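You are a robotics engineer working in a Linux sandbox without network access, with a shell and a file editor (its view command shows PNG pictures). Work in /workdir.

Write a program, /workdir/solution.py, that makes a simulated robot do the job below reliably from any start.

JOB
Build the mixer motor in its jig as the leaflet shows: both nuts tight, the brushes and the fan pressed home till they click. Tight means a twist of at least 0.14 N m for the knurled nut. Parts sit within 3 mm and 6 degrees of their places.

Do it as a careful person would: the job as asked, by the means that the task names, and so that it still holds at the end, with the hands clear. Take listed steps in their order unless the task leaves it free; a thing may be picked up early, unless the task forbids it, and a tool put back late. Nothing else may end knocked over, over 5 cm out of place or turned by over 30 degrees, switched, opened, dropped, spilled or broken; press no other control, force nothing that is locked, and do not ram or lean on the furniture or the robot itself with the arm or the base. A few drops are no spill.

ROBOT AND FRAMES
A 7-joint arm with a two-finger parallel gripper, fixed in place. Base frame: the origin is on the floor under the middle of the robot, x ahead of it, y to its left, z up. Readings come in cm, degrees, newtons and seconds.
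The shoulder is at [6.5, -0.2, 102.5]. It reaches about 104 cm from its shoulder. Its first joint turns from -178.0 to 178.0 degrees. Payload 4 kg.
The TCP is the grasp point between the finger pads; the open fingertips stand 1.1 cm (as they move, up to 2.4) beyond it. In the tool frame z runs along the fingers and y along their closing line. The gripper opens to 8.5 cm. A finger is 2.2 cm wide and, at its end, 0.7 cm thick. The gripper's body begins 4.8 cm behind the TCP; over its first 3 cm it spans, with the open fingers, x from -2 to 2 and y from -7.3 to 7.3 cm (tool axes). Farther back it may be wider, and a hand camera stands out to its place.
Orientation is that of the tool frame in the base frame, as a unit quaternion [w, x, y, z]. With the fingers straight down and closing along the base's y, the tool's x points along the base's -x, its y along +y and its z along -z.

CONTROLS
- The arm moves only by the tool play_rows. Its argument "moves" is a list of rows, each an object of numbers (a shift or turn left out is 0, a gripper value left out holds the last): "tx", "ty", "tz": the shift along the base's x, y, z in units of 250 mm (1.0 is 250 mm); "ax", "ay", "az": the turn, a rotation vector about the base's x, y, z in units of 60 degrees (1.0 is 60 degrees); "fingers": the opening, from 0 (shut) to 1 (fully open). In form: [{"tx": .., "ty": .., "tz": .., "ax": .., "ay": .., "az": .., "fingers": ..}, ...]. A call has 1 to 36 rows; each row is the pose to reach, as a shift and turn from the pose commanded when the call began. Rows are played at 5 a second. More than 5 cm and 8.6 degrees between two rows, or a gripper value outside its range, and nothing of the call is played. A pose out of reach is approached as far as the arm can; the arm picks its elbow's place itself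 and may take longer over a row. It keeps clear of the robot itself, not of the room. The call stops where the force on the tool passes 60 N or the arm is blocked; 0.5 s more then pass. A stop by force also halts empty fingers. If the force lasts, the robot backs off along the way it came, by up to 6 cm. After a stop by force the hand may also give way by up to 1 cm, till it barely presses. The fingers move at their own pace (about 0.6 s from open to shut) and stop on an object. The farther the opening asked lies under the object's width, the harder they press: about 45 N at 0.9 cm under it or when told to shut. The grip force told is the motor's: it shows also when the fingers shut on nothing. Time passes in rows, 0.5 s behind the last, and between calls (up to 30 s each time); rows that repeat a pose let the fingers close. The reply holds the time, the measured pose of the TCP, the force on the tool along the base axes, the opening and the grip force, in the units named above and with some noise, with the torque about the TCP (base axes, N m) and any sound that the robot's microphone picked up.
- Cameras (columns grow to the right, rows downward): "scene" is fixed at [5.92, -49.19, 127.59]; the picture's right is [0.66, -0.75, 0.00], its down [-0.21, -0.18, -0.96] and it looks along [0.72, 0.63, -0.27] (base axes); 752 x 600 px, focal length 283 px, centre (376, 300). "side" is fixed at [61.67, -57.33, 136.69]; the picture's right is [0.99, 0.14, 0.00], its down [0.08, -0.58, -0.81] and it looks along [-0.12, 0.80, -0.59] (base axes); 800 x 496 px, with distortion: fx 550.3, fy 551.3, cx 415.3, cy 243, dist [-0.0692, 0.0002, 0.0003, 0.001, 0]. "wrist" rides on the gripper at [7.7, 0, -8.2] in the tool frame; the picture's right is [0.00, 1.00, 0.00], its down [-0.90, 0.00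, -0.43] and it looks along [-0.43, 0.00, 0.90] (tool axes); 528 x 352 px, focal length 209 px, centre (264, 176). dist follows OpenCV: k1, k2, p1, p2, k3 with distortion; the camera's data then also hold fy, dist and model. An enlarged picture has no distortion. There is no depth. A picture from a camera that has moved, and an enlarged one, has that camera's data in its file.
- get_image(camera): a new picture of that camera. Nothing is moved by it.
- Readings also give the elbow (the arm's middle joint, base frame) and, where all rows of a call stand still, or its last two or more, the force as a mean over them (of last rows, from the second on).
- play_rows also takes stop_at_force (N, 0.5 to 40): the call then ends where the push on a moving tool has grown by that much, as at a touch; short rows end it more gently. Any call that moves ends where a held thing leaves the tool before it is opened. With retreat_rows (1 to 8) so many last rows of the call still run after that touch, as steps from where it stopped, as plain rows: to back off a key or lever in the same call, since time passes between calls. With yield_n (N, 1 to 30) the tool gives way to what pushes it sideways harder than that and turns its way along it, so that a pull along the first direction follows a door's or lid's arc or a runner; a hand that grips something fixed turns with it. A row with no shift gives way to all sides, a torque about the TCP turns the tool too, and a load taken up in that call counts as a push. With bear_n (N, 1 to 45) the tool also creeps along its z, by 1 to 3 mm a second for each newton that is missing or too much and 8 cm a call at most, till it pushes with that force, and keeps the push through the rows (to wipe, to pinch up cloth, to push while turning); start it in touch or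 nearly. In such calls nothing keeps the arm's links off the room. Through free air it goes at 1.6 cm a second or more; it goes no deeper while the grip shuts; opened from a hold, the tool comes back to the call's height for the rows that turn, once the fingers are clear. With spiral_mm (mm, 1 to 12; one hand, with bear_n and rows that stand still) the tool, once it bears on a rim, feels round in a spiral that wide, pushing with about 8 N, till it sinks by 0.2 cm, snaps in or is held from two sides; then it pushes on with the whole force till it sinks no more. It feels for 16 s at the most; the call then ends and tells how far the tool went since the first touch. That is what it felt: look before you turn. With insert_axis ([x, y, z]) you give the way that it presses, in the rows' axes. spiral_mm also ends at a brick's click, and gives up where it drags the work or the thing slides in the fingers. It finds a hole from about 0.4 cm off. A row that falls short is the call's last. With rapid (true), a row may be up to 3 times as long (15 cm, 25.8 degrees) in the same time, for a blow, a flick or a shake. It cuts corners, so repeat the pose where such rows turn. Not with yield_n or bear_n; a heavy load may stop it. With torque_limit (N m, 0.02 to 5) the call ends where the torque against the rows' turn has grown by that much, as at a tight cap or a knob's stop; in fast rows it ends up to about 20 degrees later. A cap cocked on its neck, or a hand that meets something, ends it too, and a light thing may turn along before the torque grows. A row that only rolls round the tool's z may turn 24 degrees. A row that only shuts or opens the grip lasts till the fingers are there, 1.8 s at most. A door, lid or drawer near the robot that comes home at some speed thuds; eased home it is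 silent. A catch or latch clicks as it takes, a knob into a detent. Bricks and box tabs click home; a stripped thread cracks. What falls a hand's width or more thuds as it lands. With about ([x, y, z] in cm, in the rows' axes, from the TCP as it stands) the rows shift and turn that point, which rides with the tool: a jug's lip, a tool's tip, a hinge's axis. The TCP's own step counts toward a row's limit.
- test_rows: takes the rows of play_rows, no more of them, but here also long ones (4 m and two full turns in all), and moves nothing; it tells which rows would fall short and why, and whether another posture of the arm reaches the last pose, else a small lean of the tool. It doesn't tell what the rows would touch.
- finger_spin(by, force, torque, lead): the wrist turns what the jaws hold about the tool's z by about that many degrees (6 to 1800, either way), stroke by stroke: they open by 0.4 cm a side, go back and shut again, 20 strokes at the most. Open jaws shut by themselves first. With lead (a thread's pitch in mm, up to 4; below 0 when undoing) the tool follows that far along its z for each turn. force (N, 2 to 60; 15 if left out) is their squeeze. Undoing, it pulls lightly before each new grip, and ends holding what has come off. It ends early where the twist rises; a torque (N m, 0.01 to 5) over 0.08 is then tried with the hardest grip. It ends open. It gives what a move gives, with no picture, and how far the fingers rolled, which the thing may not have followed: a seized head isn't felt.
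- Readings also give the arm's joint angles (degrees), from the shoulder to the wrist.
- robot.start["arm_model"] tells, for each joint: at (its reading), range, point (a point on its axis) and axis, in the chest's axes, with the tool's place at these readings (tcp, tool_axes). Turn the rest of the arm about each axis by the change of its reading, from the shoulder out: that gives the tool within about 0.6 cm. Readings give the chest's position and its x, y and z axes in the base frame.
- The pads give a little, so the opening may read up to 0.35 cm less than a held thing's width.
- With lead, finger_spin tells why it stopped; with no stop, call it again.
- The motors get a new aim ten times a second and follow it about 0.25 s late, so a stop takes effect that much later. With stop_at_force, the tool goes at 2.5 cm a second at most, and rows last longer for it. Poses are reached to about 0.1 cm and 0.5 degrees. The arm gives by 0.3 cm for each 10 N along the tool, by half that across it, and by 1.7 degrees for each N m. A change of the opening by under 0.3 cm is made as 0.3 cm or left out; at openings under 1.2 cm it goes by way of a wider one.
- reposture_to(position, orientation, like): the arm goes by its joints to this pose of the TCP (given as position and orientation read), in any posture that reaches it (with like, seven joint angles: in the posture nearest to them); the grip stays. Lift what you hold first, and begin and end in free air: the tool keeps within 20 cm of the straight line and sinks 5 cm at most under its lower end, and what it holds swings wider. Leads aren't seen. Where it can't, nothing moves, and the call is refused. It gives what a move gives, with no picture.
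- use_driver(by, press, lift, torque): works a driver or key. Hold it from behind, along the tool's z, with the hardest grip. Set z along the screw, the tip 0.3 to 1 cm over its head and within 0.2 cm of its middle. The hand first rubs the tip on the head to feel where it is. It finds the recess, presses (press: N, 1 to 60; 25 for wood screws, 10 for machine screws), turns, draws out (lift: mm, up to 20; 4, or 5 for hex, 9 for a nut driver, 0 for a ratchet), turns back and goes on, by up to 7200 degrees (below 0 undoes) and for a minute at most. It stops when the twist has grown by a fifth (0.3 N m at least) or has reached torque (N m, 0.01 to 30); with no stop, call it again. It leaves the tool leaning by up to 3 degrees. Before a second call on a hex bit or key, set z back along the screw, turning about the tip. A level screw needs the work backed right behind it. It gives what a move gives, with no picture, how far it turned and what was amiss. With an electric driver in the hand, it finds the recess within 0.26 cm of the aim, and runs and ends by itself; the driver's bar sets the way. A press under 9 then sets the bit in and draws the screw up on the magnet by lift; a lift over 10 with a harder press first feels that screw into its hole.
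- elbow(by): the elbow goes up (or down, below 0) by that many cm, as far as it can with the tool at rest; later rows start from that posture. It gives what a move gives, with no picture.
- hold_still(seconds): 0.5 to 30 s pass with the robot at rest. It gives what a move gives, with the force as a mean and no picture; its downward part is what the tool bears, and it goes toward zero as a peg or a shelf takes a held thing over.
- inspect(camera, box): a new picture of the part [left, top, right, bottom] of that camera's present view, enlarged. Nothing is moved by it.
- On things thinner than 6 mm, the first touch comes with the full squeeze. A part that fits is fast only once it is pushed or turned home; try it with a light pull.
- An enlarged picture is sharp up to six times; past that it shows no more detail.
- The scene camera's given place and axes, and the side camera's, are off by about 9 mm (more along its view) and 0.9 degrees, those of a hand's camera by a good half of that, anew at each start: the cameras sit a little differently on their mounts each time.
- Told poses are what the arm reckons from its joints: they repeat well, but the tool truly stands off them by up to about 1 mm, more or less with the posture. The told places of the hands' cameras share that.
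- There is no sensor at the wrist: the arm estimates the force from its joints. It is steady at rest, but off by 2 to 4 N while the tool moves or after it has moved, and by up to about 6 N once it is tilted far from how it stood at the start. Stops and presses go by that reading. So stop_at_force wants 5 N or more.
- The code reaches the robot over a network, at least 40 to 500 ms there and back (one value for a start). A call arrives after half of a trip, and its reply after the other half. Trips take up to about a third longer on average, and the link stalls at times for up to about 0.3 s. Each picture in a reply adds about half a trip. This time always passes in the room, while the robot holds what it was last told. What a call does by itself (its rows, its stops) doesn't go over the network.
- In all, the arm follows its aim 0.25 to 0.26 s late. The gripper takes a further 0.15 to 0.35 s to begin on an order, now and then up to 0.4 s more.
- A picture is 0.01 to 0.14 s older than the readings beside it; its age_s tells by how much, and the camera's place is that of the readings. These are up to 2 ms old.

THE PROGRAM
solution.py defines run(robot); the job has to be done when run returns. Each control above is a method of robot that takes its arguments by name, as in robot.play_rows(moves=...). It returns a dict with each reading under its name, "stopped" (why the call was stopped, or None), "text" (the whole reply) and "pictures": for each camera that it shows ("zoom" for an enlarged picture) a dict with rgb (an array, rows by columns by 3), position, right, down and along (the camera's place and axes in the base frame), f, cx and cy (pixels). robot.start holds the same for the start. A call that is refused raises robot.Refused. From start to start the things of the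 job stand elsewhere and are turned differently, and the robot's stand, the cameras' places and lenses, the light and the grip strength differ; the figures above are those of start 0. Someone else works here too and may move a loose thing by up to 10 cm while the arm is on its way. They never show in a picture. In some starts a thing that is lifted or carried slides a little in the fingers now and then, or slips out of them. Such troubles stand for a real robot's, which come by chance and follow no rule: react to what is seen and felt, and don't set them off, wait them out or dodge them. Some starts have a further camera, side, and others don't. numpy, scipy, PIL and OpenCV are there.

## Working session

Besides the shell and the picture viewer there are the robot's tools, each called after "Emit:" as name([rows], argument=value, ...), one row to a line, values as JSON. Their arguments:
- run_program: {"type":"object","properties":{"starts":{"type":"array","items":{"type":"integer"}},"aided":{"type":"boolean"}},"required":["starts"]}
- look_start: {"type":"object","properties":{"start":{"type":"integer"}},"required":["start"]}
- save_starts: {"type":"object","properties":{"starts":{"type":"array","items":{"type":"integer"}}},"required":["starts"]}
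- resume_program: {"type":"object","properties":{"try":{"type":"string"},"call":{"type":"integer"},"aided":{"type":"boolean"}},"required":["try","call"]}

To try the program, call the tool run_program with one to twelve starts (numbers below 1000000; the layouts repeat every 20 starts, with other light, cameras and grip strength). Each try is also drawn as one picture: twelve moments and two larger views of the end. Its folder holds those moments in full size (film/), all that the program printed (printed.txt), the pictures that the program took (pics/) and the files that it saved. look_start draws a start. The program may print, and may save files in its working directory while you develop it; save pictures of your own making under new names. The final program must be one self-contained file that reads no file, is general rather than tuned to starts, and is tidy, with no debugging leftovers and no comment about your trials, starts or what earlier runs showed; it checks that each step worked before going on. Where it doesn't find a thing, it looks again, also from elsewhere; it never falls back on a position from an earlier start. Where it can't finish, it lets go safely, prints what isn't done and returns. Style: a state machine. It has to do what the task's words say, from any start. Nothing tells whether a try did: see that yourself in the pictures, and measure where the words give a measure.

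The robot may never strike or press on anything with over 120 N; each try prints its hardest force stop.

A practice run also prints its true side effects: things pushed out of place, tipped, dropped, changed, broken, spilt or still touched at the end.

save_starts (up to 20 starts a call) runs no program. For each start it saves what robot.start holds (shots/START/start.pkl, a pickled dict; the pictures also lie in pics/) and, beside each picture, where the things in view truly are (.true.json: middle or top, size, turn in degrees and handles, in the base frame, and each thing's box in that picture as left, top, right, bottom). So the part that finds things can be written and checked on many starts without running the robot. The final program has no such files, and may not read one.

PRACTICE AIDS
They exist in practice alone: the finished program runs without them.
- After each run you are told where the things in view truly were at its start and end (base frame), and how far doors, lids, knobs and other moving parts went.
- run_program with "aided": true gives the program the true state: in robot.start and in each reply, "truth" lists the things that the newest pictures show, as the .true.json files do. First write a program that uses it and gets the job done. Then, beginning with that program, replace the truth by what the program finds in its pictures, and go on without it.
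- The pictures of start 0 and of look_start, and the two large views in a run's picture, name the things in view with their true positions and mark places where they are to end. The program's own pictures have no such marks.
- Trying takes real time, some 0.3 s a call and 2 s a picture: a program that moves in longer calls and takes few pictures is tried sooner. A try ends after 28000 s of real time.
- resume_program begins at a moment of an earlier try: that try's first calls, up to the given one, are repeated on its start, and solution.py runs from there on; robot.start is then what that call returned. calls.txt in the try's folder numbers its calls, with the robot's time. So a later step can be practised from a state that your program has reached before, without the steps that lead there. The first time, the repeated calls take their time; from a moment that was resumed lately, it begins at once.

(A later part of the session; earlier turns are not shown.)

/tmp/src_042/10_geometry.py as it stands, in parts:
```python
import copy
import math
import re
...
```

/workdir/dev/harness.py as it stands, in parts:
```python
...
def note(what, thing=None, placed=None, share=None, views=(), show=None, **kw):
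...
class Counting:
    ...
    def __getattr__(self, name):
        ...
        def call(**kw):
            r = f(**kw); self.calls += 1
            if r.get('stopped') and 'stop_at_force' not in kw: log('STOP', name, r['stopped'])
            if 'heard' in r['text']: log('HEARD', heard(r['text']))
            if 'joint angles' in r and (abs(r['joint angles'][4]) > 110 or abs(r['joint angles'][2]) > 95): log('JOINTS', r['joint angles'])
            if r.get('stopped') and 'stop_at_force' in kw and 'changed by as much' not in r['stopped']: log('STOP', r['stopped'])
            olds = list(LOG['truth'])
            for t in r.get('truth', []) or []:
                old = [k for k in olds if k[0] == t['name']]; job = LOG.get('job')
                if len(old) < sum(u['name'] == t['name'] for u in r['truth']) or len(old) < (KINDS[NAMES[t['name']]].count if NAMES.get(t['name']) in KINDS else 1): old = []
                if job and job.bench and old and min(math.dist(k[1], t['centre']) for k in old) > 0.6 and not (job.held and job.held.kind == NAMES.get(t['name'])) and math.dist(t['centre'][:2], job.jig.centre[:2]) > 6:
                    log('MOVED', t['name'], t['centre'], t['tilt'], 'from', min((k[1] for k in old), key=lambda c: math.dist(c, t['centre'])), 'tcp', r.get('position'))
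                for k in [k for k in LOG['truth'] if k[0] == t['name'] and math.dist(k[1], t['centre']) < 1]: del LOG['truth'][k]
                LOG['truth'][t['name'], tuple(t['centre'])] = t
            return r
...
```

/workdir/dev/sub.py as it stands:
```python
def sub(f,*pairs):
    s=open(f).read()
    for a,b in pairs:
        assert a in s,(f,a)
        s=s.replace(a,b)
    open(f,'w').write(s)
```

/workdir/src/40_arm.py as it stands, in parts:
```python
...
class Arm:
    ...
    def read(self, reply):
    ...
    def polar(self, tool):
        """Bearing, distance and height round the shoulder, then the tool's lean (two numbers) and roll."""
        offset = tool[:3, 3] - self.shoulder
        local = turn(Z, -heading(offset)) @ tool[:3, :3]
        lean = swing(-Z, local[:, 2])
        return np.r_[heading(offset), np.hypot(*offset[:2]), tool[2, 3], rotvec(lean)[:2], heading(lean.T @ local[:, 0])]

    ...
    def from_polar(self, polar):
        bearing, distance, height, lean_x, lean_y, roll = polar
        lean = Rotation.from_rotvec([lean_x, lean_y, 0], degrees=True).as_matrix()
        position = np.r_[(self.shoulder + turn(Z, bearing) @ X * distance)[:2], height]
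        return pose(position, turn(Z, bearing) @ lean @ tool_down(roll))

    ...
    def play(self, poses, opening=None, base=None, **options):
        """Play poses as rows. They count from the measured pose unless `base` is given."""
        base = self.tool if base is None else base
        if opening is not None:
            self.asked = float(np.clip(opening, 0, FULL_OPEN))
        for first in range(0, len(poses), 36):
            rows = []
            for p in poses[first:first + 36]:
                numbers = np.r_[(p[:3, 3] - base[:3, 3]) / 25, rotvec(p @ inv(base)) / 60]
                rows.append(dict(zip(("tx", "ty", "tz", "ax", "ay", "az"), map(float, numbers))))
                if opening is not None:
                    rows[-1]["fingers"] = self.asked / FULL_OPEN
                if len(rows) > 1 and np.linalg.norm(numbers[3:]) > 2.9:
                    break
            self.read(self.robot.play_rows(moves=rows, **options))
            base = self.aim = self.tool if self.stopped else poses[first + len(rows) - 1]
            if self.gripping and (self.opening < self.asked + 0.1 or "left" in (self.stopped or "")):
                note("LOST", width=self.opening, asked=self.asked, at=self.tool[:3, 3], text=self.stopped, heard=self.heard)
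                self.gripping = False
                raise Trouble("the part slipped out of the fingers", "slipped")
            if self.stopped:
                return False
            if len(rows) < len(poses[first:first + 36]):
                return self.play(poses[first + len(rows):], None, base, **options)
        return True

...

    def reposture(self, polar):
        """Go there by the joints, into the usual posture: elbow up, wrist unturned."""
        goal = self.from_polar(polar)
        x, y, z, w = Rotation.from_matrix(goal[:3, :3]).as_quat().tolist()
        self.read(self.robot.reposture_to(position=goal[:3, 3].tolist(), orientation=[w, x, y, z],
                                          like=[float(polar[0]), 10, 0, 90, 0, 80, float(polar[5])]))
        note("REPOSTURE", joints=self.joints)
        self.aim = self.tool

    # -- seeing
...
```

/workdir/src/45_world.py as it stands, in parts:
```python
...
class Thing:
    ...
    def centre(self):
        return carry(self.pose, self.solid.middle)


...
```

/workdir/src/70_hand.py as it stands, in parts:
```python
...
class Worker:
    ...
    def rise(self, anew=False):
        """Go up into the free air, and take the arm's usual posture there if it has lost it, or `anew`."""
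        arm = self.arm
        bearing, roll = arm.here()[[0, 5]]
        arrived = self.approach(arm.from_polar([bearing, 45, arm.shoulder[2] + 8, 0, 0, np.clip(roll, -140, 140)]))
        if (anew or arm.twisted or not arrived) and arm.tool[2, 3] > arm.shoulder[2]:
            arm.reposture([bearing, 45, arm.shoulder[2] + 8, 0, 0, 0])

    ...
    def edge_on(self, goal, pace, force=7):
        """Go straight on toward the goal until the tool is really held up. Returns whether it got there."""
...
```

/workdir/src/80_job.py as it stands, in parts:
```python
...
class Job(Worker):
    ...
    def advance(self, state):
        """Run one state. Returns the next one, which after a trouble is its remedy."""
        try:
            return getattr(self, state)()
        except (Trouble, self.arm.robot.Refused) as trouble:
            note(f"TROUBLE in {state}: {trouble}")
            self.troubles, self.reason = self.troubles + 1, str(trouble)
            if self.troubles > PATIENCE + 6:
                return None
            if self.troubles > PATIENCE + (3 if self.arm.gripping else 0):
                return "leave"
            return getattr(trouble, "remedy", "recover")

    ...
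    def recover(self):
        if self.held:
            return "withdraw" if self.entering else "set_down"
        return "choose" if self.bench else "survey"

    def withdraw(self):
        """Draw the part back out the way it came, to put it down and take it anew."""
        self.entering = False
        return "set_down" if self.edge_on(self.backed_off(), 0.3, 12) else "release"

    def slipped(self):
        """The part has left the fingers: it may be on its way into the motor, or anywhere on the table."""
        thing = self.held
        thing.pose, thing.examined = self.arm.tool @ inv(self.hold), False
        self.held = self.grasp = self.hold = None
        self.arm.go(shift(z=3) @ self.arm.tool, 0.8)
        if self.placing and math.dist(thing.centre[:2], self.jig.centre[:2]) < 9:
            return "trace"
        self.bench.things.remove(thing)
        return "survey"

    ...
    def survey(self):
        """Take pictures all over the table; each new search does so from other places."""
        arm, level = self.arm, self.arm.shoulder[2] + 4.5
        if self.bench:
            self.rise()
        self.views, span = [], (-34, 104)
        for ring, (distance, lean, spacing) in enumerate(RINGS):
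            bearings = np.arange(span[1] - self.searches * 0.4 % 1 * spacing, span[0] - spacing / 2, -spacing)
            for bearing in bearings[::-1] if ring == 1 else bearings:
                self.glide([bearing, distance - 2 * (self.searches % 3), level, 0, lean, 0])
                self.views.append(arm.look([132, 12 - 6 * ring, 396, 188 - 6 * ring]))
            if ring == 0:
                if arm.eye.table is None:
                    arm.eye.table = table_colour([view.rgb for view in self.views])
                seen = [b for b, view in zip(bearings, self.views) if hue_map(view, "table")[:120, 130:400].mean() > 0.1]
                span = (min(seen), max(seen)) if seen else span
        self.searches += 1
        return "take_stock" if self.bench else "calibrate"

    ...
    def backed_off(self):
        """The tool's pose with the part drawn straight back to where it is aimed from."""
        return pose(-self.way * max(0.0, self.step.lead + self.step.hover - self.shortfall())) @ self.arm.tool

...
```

View /tmp/m1.png

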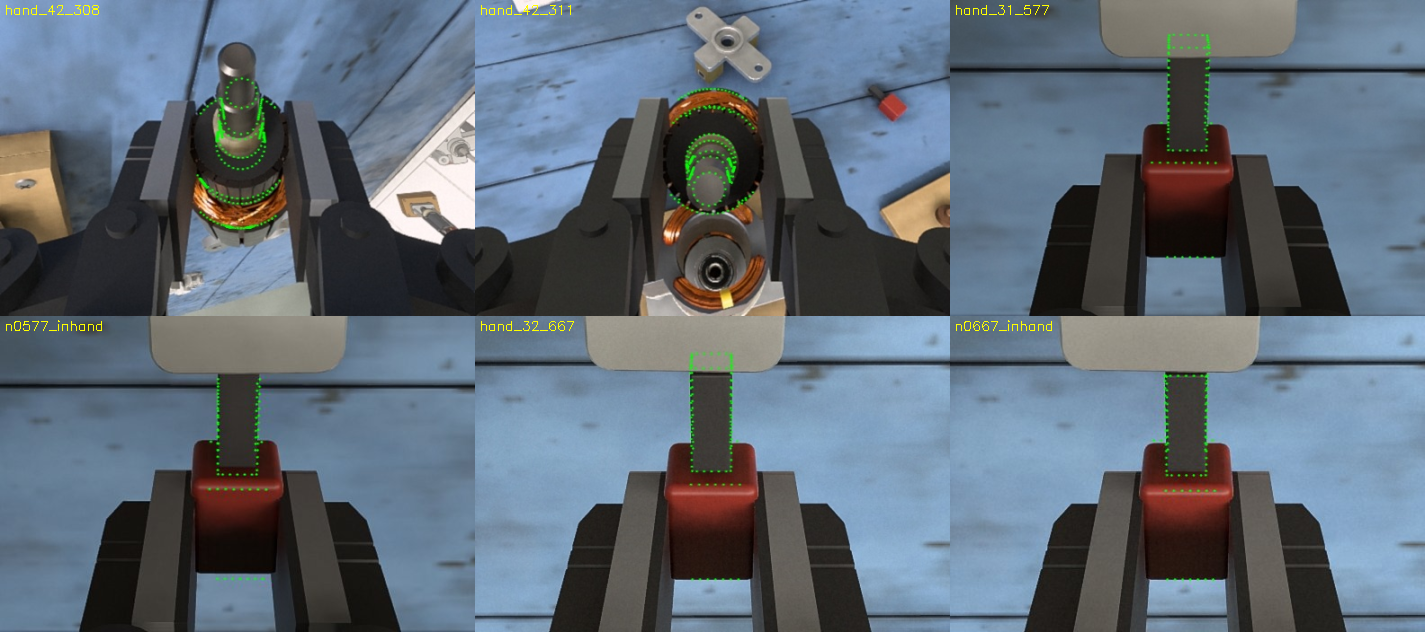

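```bash
cd /workdir && python - <<'E'
exec(open('/workdir/dev/sub.py').read())
sub('/workdir/src/40_arm.py',
('''    def reposture(self, polar):
        """Go there by the joints, into the usual posture: elbow up, wrist unturned."""
        goal = self.from_polar(polar)
        x, y, z, w = Rotation.from_matrix(goal[:3, :3]).as_quat().tolist()
        self.read(self.robot.reposture_to(position=goal[:3, 3].tolist(), orientation=[w, x, y, z],
                                          like=[float(polar[0]), 10, 0, 90, 0, 80, float(polar[5])]))
        note("REPOSTURE", joints=self.joints)
        self.aim = self.tool
''','''    def reposture(self):
        """Go by the joints into the usual posture, elbow up and wrist unturned, at a pose close by."""
        bearing, _, height, _, _, roll = self.polar(self.tool).tolist()
        for distance, rise, turned_to in itertools.product((45, 51, 40), (0, 5), (np.clip(roll, -140, 140), 0, 90, -90)):
            goal = self.from_polar([bearing, distance, height + rise, 0, 0, turned_to])
            x, y, z, w = Rotation.from_matrix(goal[:3, :3]).as_quat().tolist()
            with contextlib.suppress(self.robot.Refused):
                self.read(self.robot.reposture_to(position=goal[:3, 3].tolist(), orientation=[w, x, y, z],
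                                                  like=[bearing, 10, 0, 90, 0, 80, float(turned_to)]))
                note("REPOSTURE", joints=self.joints, how=(distance, rise, turned_to))
                self.aim = self.tool
                return
        note("REPOSTURE refused", joints=self.joints)
'''),
('"left" in (self.stopped or "")','"left the tool" in (self.stopped or "")'))
sub('/workdir/src/10_geometry.py',("import copy\n","import contextlib\nimport copy\nimport itertools\n"))
sub('/workdir/src/70_hand.py',("arm.reposture([bearing, 45, arm.shoulder[2] + 8, 0, 0, 0])","arm.reposture()"))
sub('/workdir/src/80_job.py',
('''        return "choose" if self.bench else "survey"
''','''        return "verify" if self.entering else "choose" if self.bench else "survey"
'''),
('''        self.entering = False
        return "set_down" if self.edge_on(self.backed_off(), 0.3, 12) else "release"''','''        self.entering = not self.edge_on(self.backed_off(), 0.3, 12)
        return "release" if self.entering else "set_down"'''),
('''        arm, level = self.arm, self.arm.shoulder[2] + 4.5
''','''        arm, level, self.entering = self.arm, self.arm.shoulder[2] + 4.5, False
'''),
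('''        if self.placing and math.dist(thing.centre[:2], self.jig.centre[:2]) < 9:
''','''        self.entering = bool(self.placing) and math.dist(thing.centre[:2], self.jig.centre[:2]) < 9
        if self.entering:
'''))
E
sed -i "s/(abs(r\['joint angles'\]\[4\]) > 110 or abs(r\['joint angles'\]\[2\]) > 95)/(abs(r['joint angles'][4]) > 150 or abs(r['joint angles'][2]) > 95)/" dev/harness.py
sed -i 's/SLID"/SLID\\|REPOST"/' tr; ./mk.sh
```

```text
(no output)
```

Emit:
run_program(starts=[30,33,34,35,42,43,44,45,46,47,48,49], aided=true)

```text
start 30: the program ran to its end; ended at 1899 s after 860 calls; force stops 0; side effects: none; picture: runs/045_start30/film.png
truly, at the start (base frame, cm): lower bracket middle [13.7, 54.1, 80.3], turned 123.0 degrees; sealed bearing middle [50.8, 28.0, 73.7], turned -44.0 degrees; mixer armature middle [29.7, 55.7, 73.8], turned 24.0 degrees; air baffle middle [44.6, 57.7, 72.8], turned -158.0 degrees; field coil middle [27.4, 48.7, 75.6], turned -52.0 degrees; upper bracket middle [69.2, 10.9, 73.7], turned -19.0 degrees; sealed bearing middle [55.2, 23.8, 73.7], turned -44.0 degrees; spacer sleeve middle [36.8, 31.1, 74.1], turned 99.0 degrees; spacer sleeve middle [48.0, 50.2, 74.1], turned 116.0 degrees; knurled nut middle [70.6, 31.8, 72.8], turned -82.0 degrees; carbon brush middle [59.0, 33.4, 72.7], turned -24.0 degrees; knurled nut middle [53.6, 18.3, 73.6], turned 49.0 degrees; carbon brush middle [63.6, 31.4, 72.7], turned -24.0 degrees; cooling fan middle [62.4, 35.3, 72.8], turned -26.0 degrees; parts board middle [52.8, 21.3, 73.0], turned -44.0 degrees
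truly, at the end (base frame, cm): lower bracket middle [38.7, 38.8, 81.3], turned 135.0 degrees; sealed bearing middle [38.7, 38.8, 75.1], turned -45.0 degrees; mixer armature middle [38.7, 38.8, 82.7], turned -157.0 degrees; air baffle middle [38.7, 38.7, 77.5], turned -46.0 degrees; field coil middle [38.8, 38.7, 80.9], turned -45.0 degrees; upper bracket middle [38.7, 38.7, 86.9], turned 134.0 degrees; sealed bearing middle [38.7, 38.8, 88.9], turned 61.0 degrees; spacer sleeve middle [36.0, 41.5, 85.5], turned 97.0 degrees; spacer sleeve middle [41.5, 35.9, 85.5], turned 171.0 degrees; knurled nut middle [41.5, 36.0, 89.0], turned -144.0 degrees; carbon brush middle [36.4, 36.4, 86.0], turned -46.0 degrees; knurled nut middle [36.0, 41.5, 89.0], turned 108.0 degrees; carbon brush middle [41.1, 41.0, 86.0], turned 135.0 degrees; cooling fan middle [38.7, 38.8, 90.9], turned -75.0 degrees; parts board middle [52.8, 21.2, 73.0], turned -44.0 degrees
done 14 None the part slipped out of the fingers

start 33: the program ran to its end; ended at 1537 s after 709 calls; force stops 0; side effects: none; picture: runs/045_start33/film.png
truly, at the start (base frame, cm): lower bracket middle [57.7, 47.0, 80.3], turned -27.0 degrees; sealed bearing middle [43.3, 26.1, 73.7], turned -86.0 degrees; mixer armature middle [36.2, 73.3, 73.8], turned -64.0 degrees; field coil middle [43.5, 58.8, 75.6], turned 17.0 degrees; upper bracket middle [55.6, 22.4, 73.7], turned -89.0 degrees; sealed bearing middle [43.7, 20.1, 73.7], turned -86.0 degrees; spacer sleeve middle [58.8, 39.5, 74.1], turned 68.0 degrees; spacer sleeve middle [45.9, 5.5, 74.1], turned 19.0 degrees; knurled nut middle [71.4, 6.9, 72.8], turned -94.0 degrees; carbon brush middle [50.3, 14.9, 72.7], turned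 -107.0 degrees; knurled nut middle [34.7, 18.1, 73.6], turned 147.0 degrees; carbon brush middle [62.7, 15.3, 72.7], turned -110.0 degrees; cooling fan middle [66.3, 14.7, 73.1], turned 145.0 degrees; parts board middle [40.2, 19.8, 73.0], turned -86.0 degrees
truly, at the end (base frame, cm): lower bracket middle [44.8, 40.0, 81.3], turned -91.0 degrees; mixer armature middle [44.8, 40.0, 82.6], turned 90.0 degrees; air baffle middle [44.8, 40.0, 77.5], turned -91.0 degrees; field coil middle [44.8, 40.1, 80.9], turned 89.0 degrees; upper bracket middle [44.8, 40.0, 86.9], turned -91.0 degrees; sealed bearing middle [44.8, 40.0, 88.9], turned -84.0 degrees; spacer sleeve middle [44.9, 43.9, 85.5], turned 90.0 degrees; spacer sleeve middle [44.8, 36.1, 85.5], turned 71.0 degrees; knurled nut middle [44.8, 36.1, 89.0], turned -69.0 degrees; carbon brush middle [41.6, 40.1, 86.0], turned -91.0 degrees; knurled nut middle [44.9, 43.9, 89.0], turned 154.0 degrees; carbon brush middle [48.1, 40.0, 86.0], turned 89.0 degrees; cooling fan middle [44.8, 40.0, 90.9], turned -150.0 degrees; parts board middle [40.2, 19.9, 73.0], turned -86.0 degrees
done 14 None the fan has slid in the fingers

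start 34: the program ran to its end; ended at 1944 s after 849 calls; force stops 0; side effects: none; picture: runs/045_start34/film.png
truly, at the start (base frame, cm): lower bracket middle [24.0, 75.3, 80.3], turned 118.0 degrees; sealed bearing middle [37.7, 37.7, 73.7], turned -45.0 degrees; mixer armature middle [31.7, 66.0, 73.8], turned -167.0 degrees; air baffle middle [2.8, 68.3, 72.8], turned -51.0 degrees; field coil middle [15.5, 58.4, 75.6], turned 47.0 degrees; upper bracket middle [46.0, 52.8, 73.7], turned 31.0 degrees; sealed bearing middle [41.9, 33.4, 73.7], turned -45.0 degrees; spacer sleeve middle [49.2, 60.3, 74.1], turned -53.0 degrees; spacer sleeve middle [17.7, 46.2, 74.1], turned -175.0 degrees; knurled nut middle [16.0, 50.3, 72.8], turned -50.0 degrees; carbon brush middle [47.6, 39.3, 72.7], turned -13.0 degrees; knurled nut middle [35.4, 53.7, 72.8], turned 157.0 degrees; carbon brush middle [53.2, 39.0, 72.7], turned -44.0 degrees; cooling fan middle [58.0, 23.7, 72.8], turned 4.0 degrees; parts board middle [39.5, 31.0, 73.0], turned -45.0 degrees
truly, at the end (base frame, cm): lower bracket middle [28.1, 49.4, 81.3], turned 134.0 degrees; sealed bearing middle [28.1, 49.4, 75.2], turned -21.0 degrees; mixer armature middle [28.2, 49.4, 82.7], turned 136.0 degrees; air baffle middle [28.2, 49.4, 77.5], turned -46.0 degrees; field coil middle [28.2, 49.3, 80.9], turned 134.0 degrees; upper bracket middle [28.2, 49.4, 86.9], turned 134.0 degrees; sealed bearing middle [28.2, 49.4, 89.0], turned -42.0 degrees; spacer sleeve middle [30.9, 46.5, 85.5], turned -2.0 degrees; spacer sleeve middle [25.4, 52.1, 85.5], turned -148.0 degrees; knurled nut middle [30.9, 46.6, 89.0], turned -19.0 degrees; carbon brush middle [25.8, 47.1,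 86.0], turned -46.0 degrees; knurled nut middle [25.4, 52.1, 89.0], turned 161.0 degrees; carbon brush middle [30.5, 51.7, 86.0], turned 134.0 degrees; cooling fan middle [28.2, 49.4, 90.9], turned 76.0 degrees; parts board middle [39.5, 31.0, 73.0], turned -45.0 degrees
done 14 None the part slipped out of the fingers

start 35: the program ran to its end; ended at 450 s after 350 calls; force stops 0; side effects: none; picture: runs/045_start35/film.png
truly, at the start (base frame, cm): lower bracket middle [28.2, 64.2, 80.3], turned -118.0 degrees; sealed bearing middle [43.0, 28.2, 73.7], turned -45.0 degrees; mixer armature middle [5.2, 72.8, 73.8], turned 133.0 degrees; air baffle middle [-0.1, 64.2, 72.9], turned 61.0 degrees; field coil middle [19.4, 45.4, 75.6], turned -110.0 degrees; upper bracket middle [38.8, 53.1, 73.7], turned -45.0 degrees; sealed bearing middle [47.2, 23.9, 73.7], turned -45.0 degrees; spacer sleeve middle [61.2, 21.2, 74.1], turned 41.0 degrees; spacer sleeve middle [26.6, 32.4, 74.1], turned 62.0 degrees; knurled nut middle [76.7, 32.7, 72.8], turned -166.0 degrees; carbon brush middle [62.0, 32.8, 72.7], turned -32.0 degrees; knurled nut middle [32.5, 22.0, 72.8], turned -153.0 degrees; carbon brush middle [59.6, 24.7, 72.7], turned -50.0 degrees; cooling fan middle [48.9, 8.0, 72.8], turned -54.0 degrees; parts board middle [44.8, 21.4, 73.0], turned -45.0 degrees; drilled block middle [14.7, 64.2, 73.2], turned -45.0 degrees
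truly, at the end (base frame, cm): lower bracket middle [17.6, 52.8, 76.5], turned 27.0 degrees; sealed bearing middle [43.0, 28.2, 73.7], turned -45.0 degrees; mixer armature middle [5.2, 72.8, 73.8], turned 133.0 degrees; air baffle middle [-0.1, 64.2, 72.9], turned 61.0 degrees; field coil middle [19.4, 45.4, 75.6], turned -110.0 degrees; upper bracket middle [38.8, 53.1, 73.7], turned -45.0 degrees; sealed bearing middle [47.2, 23.9, 73.7], turned -45.0 degrees; spacer sleeve middle [61.2, 21.2, 74.1], turned 41.0 degrees; spacer sleeve middle [26.6, 32.4, 74.1], turned 62.0 degrees; knurled nut middle [76.7, 32.7, 72.8], turned -166.0 degrees; carbon brush middle [62.0, 32.8, 72.7], turned -32.0 degrees; knurled nut middle [32.5, 22.0, 72.8], turned -153.0 degrees; carbon brush middle [59.6, 24.7, 72.7], turned -50.0 degrees; cooling fan middle [48.9, 8.0, 72.8], turned -54.0 degrees; parts board middle [44.8, 21.4, 73.0], turned -45.0 degrees
done 0 None no lower bracket is to be found

start 42: the program ran to its end; ended at 488 s after 250 calls; force stops 0; side effects: none; picture: runs/045_start42/film.png
truly, at the start (base frame, cm): lower bracket middle [8.2, 80.3, 80.3], turned -126.0 degrees; sealed bearing middle [44.1, 33.1, 73.7], turned -34.0 degrees; mixer armature middle [30.6, 62.4, 73.8], turned -123.0 degrees; air baffle middle [2.5, 67.0, 72.8], turned -34.0 degrees; field coil middle [19.9, 60.4, 75.6], turned 147.0 degrees; upper bracket middle [48.3, 54.6, 73.7], turned -106.0 degrees; sealed bearing middle [49.1, 29.8, 73.7], turned -34.0 degrees; spacer sleeve middle [47.8, 26.2, 74.9], turned 175.0 degrees; spacer sleeve middle [26.1, 40.5, 72.6], turned -44.0 degrees; knurled nut middle [39.6, 50.5, 72.8], turned -28.0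 degrees; carbon brush middle [51.3, 40.3, 72.7], turned -22.0 degrees; knurled nut middle [21.4, 44.7, 72.8], turned 73.0 degrees; carbon brush middle [58.5, 34.2, 72.7], turned -47.0 degrees; cooling fan middle [66.4, 33.2, 72.8], turned 58.0 degrees; parts board middle [47.1, 26.9, 73.0], turned -34.0 degrees; drilled block middle [14.7, 71.3, 73.2], turned -45.0 degrees
truly, at the end (base frame, cm): lower bracket middle [31.6, 45.8, 81.3], turned 135.0 degrees; sealed bearing middle [31.6, 45.9, 75.1], turned -13.0 degrees; mixer armature middle [30.5, 63.3, 73.8], turned -116.0 degrees; air baffle middle [31.6, 45.8, 77.5], turned -45.0 degrees; field coil middle [31.7, 45.9, 80.9], turned 136.0 degrees; upper bracket middle [48.3, 54.6, 73.7], turned -106.0 degrees; sealed bearing middle [49.1, 29.8, 73.7], turned -34.0 degrees; spacer sleeve middle [47.8, 26.2, 74.9], turned 175.0 degrees; spacer sleeve middle [26.1, 40.5, 72.6], turned -44.0 degrees; knurled nut middle [39.6, 50.5, 72.8], turned -28.0 degrees; carbon brush middle [51.3, 40.3, 72.7], turned -22.0 degrees; knurled nut middle [21.4, 44.7, 72.8], turned 73.0 degrees; carbon brush middle [58.5, 34.2, 72.7], turned -47.0 degrees; cooling fan middle [66.4, 33.2, 72.8], turned 58.0 degrees
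done 4 None no free way for the arm

start 43: the program ran to its end; ended at 1912 s after 1045 calls; force stops 0; side effects: none; picture: runs/045_start43/film.png
truly, at the start (base frame, cm): lower bracket middle [20.2, 60.5, 80.3], turned -160.0 degrees; sealed bearing middle [46.5, 38.7, 73.7], turned -45.0 degrees; mixer armature middle [37.5, 59.8, 73.8], turned 75.0 degrees; air baffle middle [5.9, 68.6, 72.8], turned -45.0 degrees; field coil middle [43.4, 67.3, 75.6], turned 142.0 degrees; upper bracket middle [42.4, 51.9, 73.7], turned -149.0 degrees; sealed bearing middle [50.8, 34.5, 73.7], turned -45.0 degrees; spacer sleeve middle [19.5, 50.3, 74.1], turned -149.0 degrees; spacer sleeve middle [33.4, 36.5, 74.1], turned -144.0 degrees; knurled nut middle [24.2, 49.5, 72.8], turned -159.0 degrees; carbon brush middle [59.4, 37.2, 72.7], turned -50.0 degrees; knurled nut middle [62.6, 45.9, 72.8], turned -173.0 degrees; carbon brush middle [66.2, 43.6, 72.7], turned -30.0 degrees; cooling fan middle [56.3, 18.0, 72.8], turned -106.0 degrees; drilled block middle [18.2, 74.8, 73.2], turned -45.0 degrees
truly, at the end (base frame, cm): lower bracket middle [35.2, 49.4, 81.3], turned 134.0 degrees; sealed bearing middle [35.2, 49.4, 75.1], turned -44.0 degrees; mixer armature middle [35.2, 49.4, 82.6], turned 120.0 degrees; air baffle middle [35.2, 49.4, 77.5], turned -45.0 degrees; field coil middle [35.2, 49.4, 80.9], turned 135.0 degrees; upper bracket middle [35.3, 49.4, 86.9], turned -46.0 degrees; sealed bearing middle [35.2, 49.4, 88.8], turned -7.0 degrees; spacer sleeve middle [32.5, 52.1, 85.5], turned -118.0 degrees; spacer sleeve middle [38.0, 46.6, 85.5], turned -77.0 degrees; knurled nut middle [37.9, 46.6, 89.0], turned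 -147.0 degrees; carbon brush middle [67.0, 23.9, 73.7], turned -154.0 degrees; knurled nut middle [32.5, 52.1, 89.0], turned -114.0 degrees; carbon brush middle [37.6, 51.7, 86.0], turned 135.0 degrees; cooling fan middle [56.3, 18.0, 72.8], turned -106.0 degrees; parts board middle [48.3, 32.0, 73.0], turned -45.0 degrees
done 12 None there is no way to grasp the brush

start 44: the program ran to its end; ended at 768 s after 381 calls; force stops 0; side effects: none; picture: runs/045_start44/film.png
truly, at the start (base frame, cm): lower bracket middle [28.5, 55.6, 80.3], turned 73.0 degrees; sealed bearing middle [42.8, 29.3, 73.7], turned -45.0 degrees; mixer armature middle [8.2, 73.8, 73.8], turned -37.0 degrees; air baffle middle [5.1, 54.9, 72.8], turned -149.0 degrees; field coil middle [16.2, 48.4, 75.6], turned -57.0 degrees; upper bracket middle [27.6, 34.1, 73.7], turned -135.0 degrees; sealed bearing middle [47.0, 25.0, 73.7], turned -45.0 degrees; spacer sleeve middle [39.2, 32.2, 73.2], turned -118.0 degrees; spacer sleeve middle [37.9, 16.3, 74.1], turned -92.0 degrees; knurled nut middle [61.0, 29.4, 72.8], turned 90.0 degrees; carbon brush middle [55.7, 40.1, 72.7], turned -42.0 degrees; knurled nut middle [55.5, 33.0, 72.8], turned 134.0 degrees; carbon brush middle [58.5, 36.5, 72.7], turned -52.0 degrees; cooling fan middle [46.1, 43.4, 72.8], turned -175.0 degrees; parts board middle [44.5, 22.6, 73.0], turned -45.0 degrees; drilled block middle [14.7, 64.2, 73.2], turned -45.0 degrees
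truly, at the end (base frame, cm): lower bracket middle [31.7, 38.7, 81.3], turned 135.0 degrees; sealed bearing middle [31.7, 38.7, 75.2], turned -5.0 degrees; mixer armature middle [31.7, 38.7, 82.6], turned -135.0 degrees; air baffle middle [31.7, 38.7, 77.5], turned -45.0 degrees; field coil middle [31.7, 38.7, 80.9], turned -45.0 degrees; upper bracket middle [62.7, 11.9, 73.7], turned 180.0 degrees; sealed bearing middle [47.0, 25.0, 73.7], turned -45.0 degrees; spacer sleeve middle [39.2, 32.3, 73.2], turned -118.0 degrees; spacer sleeve middle [37.9, 16.3, 74.1], turned -92.0 degrees; knurled nut middle [61.0, 29.4, 72.8], turned 90.0 degrees; carbon brush middle [55.7, 40.1, 72.7], turned -42.0 degrees; knurled nut middle [55.5, 33.0, 72.8], turned 134.0 degrees; carbon brush middle [58.5, 36.5, 72.7], turned -52.0 degrees; cooling fan middle [46.1, 43.4, 72.8], turned -175.0 degrees; parts board middle [44.5, 22.6, 73.0], turned -45.0 degrees
done 5 None there is no way to grasp the sleeve

start 45: the program ran to its end; ended at 1405 s after 656 calls; force stops 0; side effects: none; picture: runs/045_start45/film.png
truly, at the start (base frame, cm): lower bracket middle [41.2, 60.5, 80.3], turned 128.0 degrees; sealed bearing middle [50.1, 28.8, 73.7], turned -54.0 degrees; mixer armature middle [25.2, 64.6, 73.8], turned -149.0 degrees; air baffle middle [30.4, 52.4, 72.8], turned 67.0 degrees; field coil middle [22.7, 40.9, 75.6], turned 92.0 degrees; upper bracket middle [58.4, 34.6, 73.7], turned -72.0 degrees; sealed bearing middle [53.6, 23.9, 73.7], turned -54.0 degrees; spacer sleeve middle [69.1, 35.5, 74.1], turned -17.0 degrees; spacer sleeve middle [59.3, 6.3, 74.1], turned 33.0 degrees; knurled nut middle [59.9, 11.6, 72.8], turned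 -49.0 degrees; carbon brush middle [69.3, 30.8, 72.7], turned -53.0 degrees; knurled nut middle [60.5, 44.1, 72.8], turned 42.0 degrees; carbon brush middle [70.2, 20.6, 72.7], turned -33.0 degrees; cooling fan middle [43.0, 47.6, 72.8], turned -117.0 degrees; drilled block middle [18.4, 60.9, 73.2], turned -16.0 degrees; parts board middle [50.8, 21.9, 73.0], turned -54.0 degrees
truly, at the end (base frame, cm): lower bracket middle [38.7, 38.8, 81.3], turned 134.0 degrees; sealed bearing middle [38.7, 38.8, 75.1], turned -43.0 degrees; mixer armature middle [38.7, 38.8, 82.6], turned -124.0 degrees; air baffle middle [38.8, 38.8, 77.5], turned 135.0 degrees; field coil middle [38.8, 38.8, 80.9], turned 135.0 degrees; upper bracket middle [38.7, 38.7, 86.9], turned -46.0 degrees; sealed bearing middle [38.7, 38.8, 88.9], turned -5.0 degrees; spacer sleeve middle [36.0, 41.5, 85.5], turned 58.0 degrees; spacer sleeve middle [41.4, 36.0, 85.5], turned 130.0 degrees; knurled nut middle [41.5, 36.0, 89.0], turned 19.0 degrees; carbon brush middle [36.4, 36.5, 86.0], turned -46.0 degrees; knurled nut middle [36.0, 41.6, 89.0], turned 117.0 degrees; carbon brush middle [41.1, 41.0, 86.0], turned 134.0 degrees; cooling fan middle [38.7, 38.8, 90.9], turned -45.0 degrees; parts board middle [50.8, 21.9, 73.0], turned -54.0 degrees
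done 14 None the air baffle has slid in the fingers

start 46: the program ran to its end; ended at 1776 s after 825 calls; force stops 0; side effects: none; picture: runs/045_start46/film.png
truly, at the start (base frame, cm): lower bracket middle [51.7, 51.0, 80.3], turned 38.0 degrees; sealed bearing middle [50.7, 26.3, 73.7], turned -45.0 degrees; mixer armature middle [28.2, 43.5, 73.9], turned 109.0 degrees; air baffle middle [25.2, 52.2, 72.8], turned -85.0 degrees; field coil middle [43.9, 59.5, 75.6], turned -121.0 degrees; upper bracket middle [60.9, 38.3, 73.7], turned 24.0 degrees; sealed bearing middle [55.0, 22.1, 73.7], turned -45.0 degrees; spacer sleeve middle [68.4, 22.0, 74.1], turned 166.0 degrees; spacer sleeve middle [52.7, 43.0, 74.1], turned -78.0 degrees; knurled nut middle [33.2, 31.5, 72.8], turned 120.0 degrees; carbon brush middle [60.0, 25.7, 72.7], turned -17.0 degrees; knurled nut middle [46.7, 23.8, 73.6], turned 60.0 degrees; carbon brush middle [72.1, 27.7, 72.7], turned -17.0 degrees; cooling fan middle [75.5, 24.0, 72.8], turned 123.0 degrees; drilled block middle [21.8, 64.2, 73.2], turned -45.0 degrees
truly, at the end (base frame, cm): lower bracket middle [38.7, 38.8, 81.3], turned -46.0 degrees; sealed bearing middle [38.7, 38.8, 75.1], turned -1.0 degrees; mixer armature middle [38.7, 38.7, 82.6], turned -102.0 degrees; air baffle middle [38.8, 38.8, 77.5], turned -46.0 degrees; field coil middle [38.8, 38.8, 80.9], turned -46.0 degrees; upper bracket middle [38.8, 38.8, 86.9], turned 134.0 degrees; sealed bearing middle [38.7, 38.8, 88.9], turned 63.0 degrees; spacer sleeve middle [36.0, 41.6, 85.5], turned -110.0 degrees; spacer sleeve middle [41.5, 36.0, 85.5], turned -137.0 degrees; knurled nut middle [41.5, 36.0, 89.0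], turned 92.0 degrees; carbon brush middle [41.1, 41.1, 86.0], turned 134.0 degrees; knurled nut middle [36.0, 41.6, 89.0], turned 109.0 degrees; carbon brush middle [36.4, 36.5, 86.0], turned -46.0 degrees; cooling fan middle [38.7, 38.8, 90.9], turned -164.0 degrees; parts board middle [52.5, 19.9, 73.0], turned -44.0 degrees
done 14 None the upper bracket is not where it was seen

start 47: the program ran to its end; ended at 1721 s after 661 calls; force stops 0; side effects: none; picture: runs/045_start47/film.png
truly, at the start (base frame, cm): lower bracket middle [4.7, 64.7, 80.3], turned -94.0 degrees; sealed bearing middle [47.7, 32.4, 73.7], turned -55.0 degrees; mixer armature middle [20.5, 44.4, 74.0], turned 89.0 degrees; air baffle middle [21.8, 37.9, 72.8], turned -51.0 degrees; field coil middle [33.0, 61.1, 75.6], turned -35.0 degrees; upper bracket middle [44.0, 51.4, 73.7], turned 61.0 degrees; sealed bearing middle [51.2, 27.5, 73.7], turned -55.0 degrees; spacer sleeve middle [41.5, 62.5, 74.1], turned -147.0 degrees; spacer sleeve middle [27.5, 53.6, 74.1], turned 175.0 degrees; knurled nut middle [66.8, 29.7, 72.8], turned -134.0 degrees; carbon brush middle [61.9, 38.6, 72.7], turned -67.0 degrees; knurled nut middle [54.0, 50.0, 72.8], turned 119.0 degrees; carbon brush middle [63.0, 19.9, 72.7], turned -54.0 degrees; cooling fan middle [40.5, 29.1, 73.9], turned -82.0 degrees; parts board middle [48.3, 25.4, 73.0], turned -55.0 degrees
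truly, at the end (base frame, cm): lower bracket middle [35.2, 42.3, 81.3], turned 134.0 degrees; mixer armature middle [35.2, 42.3, 82.6], turned -135.0 degrees; air baffle middle [35.3, 42.3, 77.5], turned -45.0 degrees; field coil middle [35.2, 42.3, 80.9], turned -46.0 degrees; upper bracket middle [35.3, 42.3, 86.9], turned 135.0 degrees; spacer sleeve middle [32.5, 45.1, 85.5], turned -103.0 degrees; spacer sleeve middle [38.0, 39.5, 85.5], turned -149.0 degrees; knurled nut middle [32.5, 45.1, 89.0], turned -79.0 degrees; carbon brush middle [37.6, 44.6, 86.0], turned 135.0 degrees; knurled nut middle [37.9, 39.5, 89.0], turned 126.0 degrees; carbon brush middle [32.9, 40.0, 86.0], turned -45.0 degrees; cooling fan middle [35.2, 42.3, 90.9], turned -15.0 degrees; parts board middle [48.3, 25.4, 73.0], turned -55.0 degrees
done 14 None None

start 48: the program ran to its end; ended at 1519 s after 664 calls; force stops 0; side effects: none; picture: runs/045_start48/film.png
truly, at the start (base frame, cm): lower bracket middle [67.3, 32.8, 80.3], turned 66.0 degrees; sealed bearing middle [54.1, 25.2, 73.7], turned -42.0 degrees; mixer armature middle [31.3, 41.8, 73.8], turned 136.0 degrees; field coil middle [38.5, 57.3, 75.6], turned -97.0 degrees; upper bracket middle [58.9, 45.0, 73.7], turned 142.0 degrees; sealed bearing middle [58.6, 21.2, 73.7], turned -42.0 degrees; spacer sleeve middle [64.7, 5.1, 74.1], turned 125.0 degrees; spacer sleeve middle [33.1, 29.8, 74.1], turned 123.0 degrees; knurled nut middle [51.4, 39.7, 72.8], turned -162.0 degrees; carbon brush middle [67.1, 23.2, 72.7], turned -45.0 degrees; knurled nut middle [39.3, 24.4, 72.8], turned -134.0 degrees; carbon brush middle [73.3, 28.0, 72.7], turned -22.0 degrees; cooling fan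 middle [76.2, 22.5, 72.8], turned -167.0 degrees; parts board middle [56.3, 18.6, 73.0], turned -42.0 degrees
truly, at the end (base frame, cm): lower bracket middle [42.3, 35.2, 81.3], turned 134.0 degrees; sealed bearing middle [42.3, 35.2, 75.1], turned -37.0 degrees; mixer armature middle [42.3, 35.2, 82.6], turned -136.0 degrees; air baffle middle [42.3, 35.3, 77.5], turned 134.0 degrees; field coil middle [42.3, 35.3, 80.9], turned -46.0 degrees; upper bracket middle [42.2, 35.2, 86.9], turned -45.0 degrees; sealed bearing middle [42.3, 35.2, 88.9], turned -20.0 degrees; spacer sleeve middle [45.0, 32.4, 85.5], turned 103.0 degrees; spacer sleeve middle [39.5, 38.0, 85.5], turned 150.0 degrees; knurled nut middle [39.5, 38.0, 89.0], turned -122.0 degrees; carbon brush middle [39.9, 32.9, 86.0], turned -45.0 degrees; knurled nut middle [45.0, 32.4, 89.0], turned 179.0 degrees; carbon brush middle [44.6, 37.5, 86.0], turned 135.0 degrees; cooling fan middle [42.3, 35.2, 90.9], turned -75.0 degrees; parts board middle [56.3, 18.6, 73.0], turned -42.0 degrees
done 14 None the brush has slid in the fingers

start 49: the program ran to its end; ended at 1032 s after 636 calls; force stops 0; side effects: none; picture: runs/045_start49/film.png
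truly, at the start (base frame, cm): lower bracket middle [39.7, 67.7, 80.3], turned 36.0 degrees; sealed bearing middle [57.1, 35.2, 73.7], turned -45.0 degrees; mixer armature middle [42.8, 78.6, 73.8], turned -137.0 degrees; air baffle middle [14.6, 68.1, 72.8], turned -74.0 degrees; field coil middle [50.4, 58.1, 75.6], turned -127.0 degrees; upper bracket middle [65.4, 39.9, 73.7], turned 37.0 degrees; sealed bearing middle [61.4, 31.0, 73.7], turned -45.0 degrees; spacer sleeve middle [55.1, 51.1, 74.1], turned -122.0 degrees; spacer sleeve middle [38.6, 41.2, 74.1], turned 107.0 degrees; knurled nut middle [68.0, 20.3, 72.8], turned 55.0 degrees; carbon brush middle [70.5, 33.8, 72.7], turned -45.0 degrees; knurled nut middle [41.0, 37.9, 72.8], turned 68.0 degrees; carbon brush middle [74.1, 30.2, 72.7], turned -45.0 degrees; cooling fan middle [70.4, 29.7, 73.6], turned -109.0 degrees
truly, at the end (base frame, cm): lower bracket middle [45.8, 45.8, 81.3], turned -45.0 degrees; sealed bearing middle [45.8, 45.8, 75.2], turned -90.0 degrees; mixer armature middle [42.8, 78.6, 73.8], turned -137.0 degrees; air baffle middle [14.6, 68.1, 72.8], turned -74.0 degrees; field coil middle [50.4, 58.1, 75.6], turned -127.0 degrees; upper bracket middle [30.3, 55.1, 73.7], turned 60.0 degrees; sealed bearing middle [62.8, 32.4, 73.7], turned -52.0 degrees; spacer sleeve middle [55.1, 51.1, 74.1], turned -122.0 degrees; spacer sleeve middle [38.6, 41.2, 74.1], turned 107.0 degrees; knurled nut middle [68.0, 20.3, 72.8], turned 55.0 degrees; carbon brush middle [70.5, 33.8, 72.7], turned -45.0 degrees; knurled nut middle [41.0, 37.9, 72.8], turned 68.0 degrees; carbon brush middle [74.1, 30.2, 72.7], turned -44.0 degrees; cooling fan middle [71.1, 11.8, 72.8], turned -90.0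 degrees
done 2 None no air baffle is to be found
```

```bash
cd /workdir && for s in 30 33 34 35 42 43 44 45 46 47 48 49; do echo "--- $s"; grep -h "TROUBLE\|LOST\|SLID\|REPOST\|thud\|Error\|passed its" runs/045_start$s/log.txt | sed 's/text=stopped in row [0-9]*: the held thing left the tool; the commanded pose is now the measured one/LEFT/; s/TROUBLE in //; s/  */ /g' | grep -v "slipped out of the fingers\|has slid in the" | cut -c1-115 | awk '{k=$0; sub(/^\[[0-9]+\] /,"",k); if(k!=last) print; last=k}' | head -9; done
```

```text
--- 30
[118] SLID kind=bearing by=0.26 unsure=False
[210] pick: the field coil is no longer there 
[216] choose: the field coil is not where it was seen 
[319] LOST width=1.36 asked=1.38 at=[31.32 54.89 78.36] LEFT heard=[]
[542] HEARD ['heard: thud']
[542] LOST width=1.15 asked=1.20 at=[54.24 25.1 96.65] LEFT heard=['thud']
--- 33
[112] SLID kind=bearing by=0.24 unsure=False
[442] choose: the nut is not where it was seen 
[544] SLID kind=brush by=0.20 unsure=False
[678] SLID kind=fan by=0.53 unsure=False
--- 34
[113] SLID kind=bearing by=0.22 unsure=False
[305] SLID kind=armature by=0.37 unsure=False
[345] SLID kind=armature by=0.33 unsure=False
[345] insert: the armature does not go in 
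[347] SLID kind=armature by=0.11 unsure=True
[622] HEARD ['heard: thud']
[622] LOST width=0.91 asked=0.90 at=[16.15 50.19 92.99] LEFT heard=['thud']
--- 35
[87] SLID kind=lower bracket by=1.75 unsure=False
[88] LOST width=0.00 asked=0.00 at=[27.62 55.48 95.79] LEFT heard=[]
[194] choose: the lower bracket is not where it was seen 
--- 42
[112] SLID kind=bearing by=0.15 unsure=False
[114] SLID kind=bearing by=0.18 unsure=False
[232] SLID kind=armature by=5.90 unsure=True
[232] bring: the armature has slid too far in the fingers 
[233] SLID kind=armature by=0.11 unsure=True
[233] set_down: no free way for the arm 
[234] SLID kind=armature by=0.12 unsure=True
[234] set_down: no free way for the arm 
[235] SLID kind=armature by=0.02 unsure=True
--- 43
[90] SLID kind=upper bracket by=0.50 unsure=False
[147] SLID kind=bearing by=0.16 unsure=False
[391] SLID kind=upper bracket by=0.35 unsure=False
[573] LOST width=0.43 asked=0.40 at=[58.51 36.31 78.75] LEFT heard=[]
[628] pick: the brush is no longer there 
[647] SLID kind=brush by=0.00 unsure=True
[652] SLID kind=brush by=0.65 unsure=False
[665] choose: the brush is not where it was seen 
[933] SLID kind=brush by=0.16 unsure=False
--- 44
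[144] SLID kind=bearing by=0.16 unsure=False
[179] REPOSTURE joints=[58.1 18.7 4.2 72.9 -1.4 88.5 91.5] how=[45. 0. 90.]
[199] SLID kind=air baffle by=0.38 unsure=False
[318] plan: there is no way to grasp the sleeve 
--- 45
[167] SLID kind=air baffle by=0.29 unsure=False
--- 46
[114] pick: the fingers missed the bearing 
[127] SLID kind=bearing by=0.27 unsure=False
[234] choose: the armature is not where it was seen 
[418] pick: the upper bracket is no longer there 
[424] choose: the upper bracket is not where it was seen 
--- 47
--- 48
[115] SLID kind=bearing by=0.23 unsure=False
[559] SLID kind=brush by=0.17 unsure=False
--- 49
[154] REPOSTURE joints=[39.7 18.9 15.6 73.2 -5. 88.6 -5.9] how=[ 45. 0. -10.68]
[159] choose: the lower bracket is not where it was seen 
[243] pick: the fingers missed the bearing 
[296] pick: the upper bracket is no longer there 
[311] pick: the fingers missed the bearing 
[317] REPOSTURE joints=[41.9 18.7 11.1 73.1 -3.6 88.4 3.5] how=[45. 0. 0.37]
[327] SLID kind=upper bracket by=0.62 unsure=False
[380] pick: the fingers missed the bearing 
[396] SLID kind=bearing by=0.21 unsure=False
```

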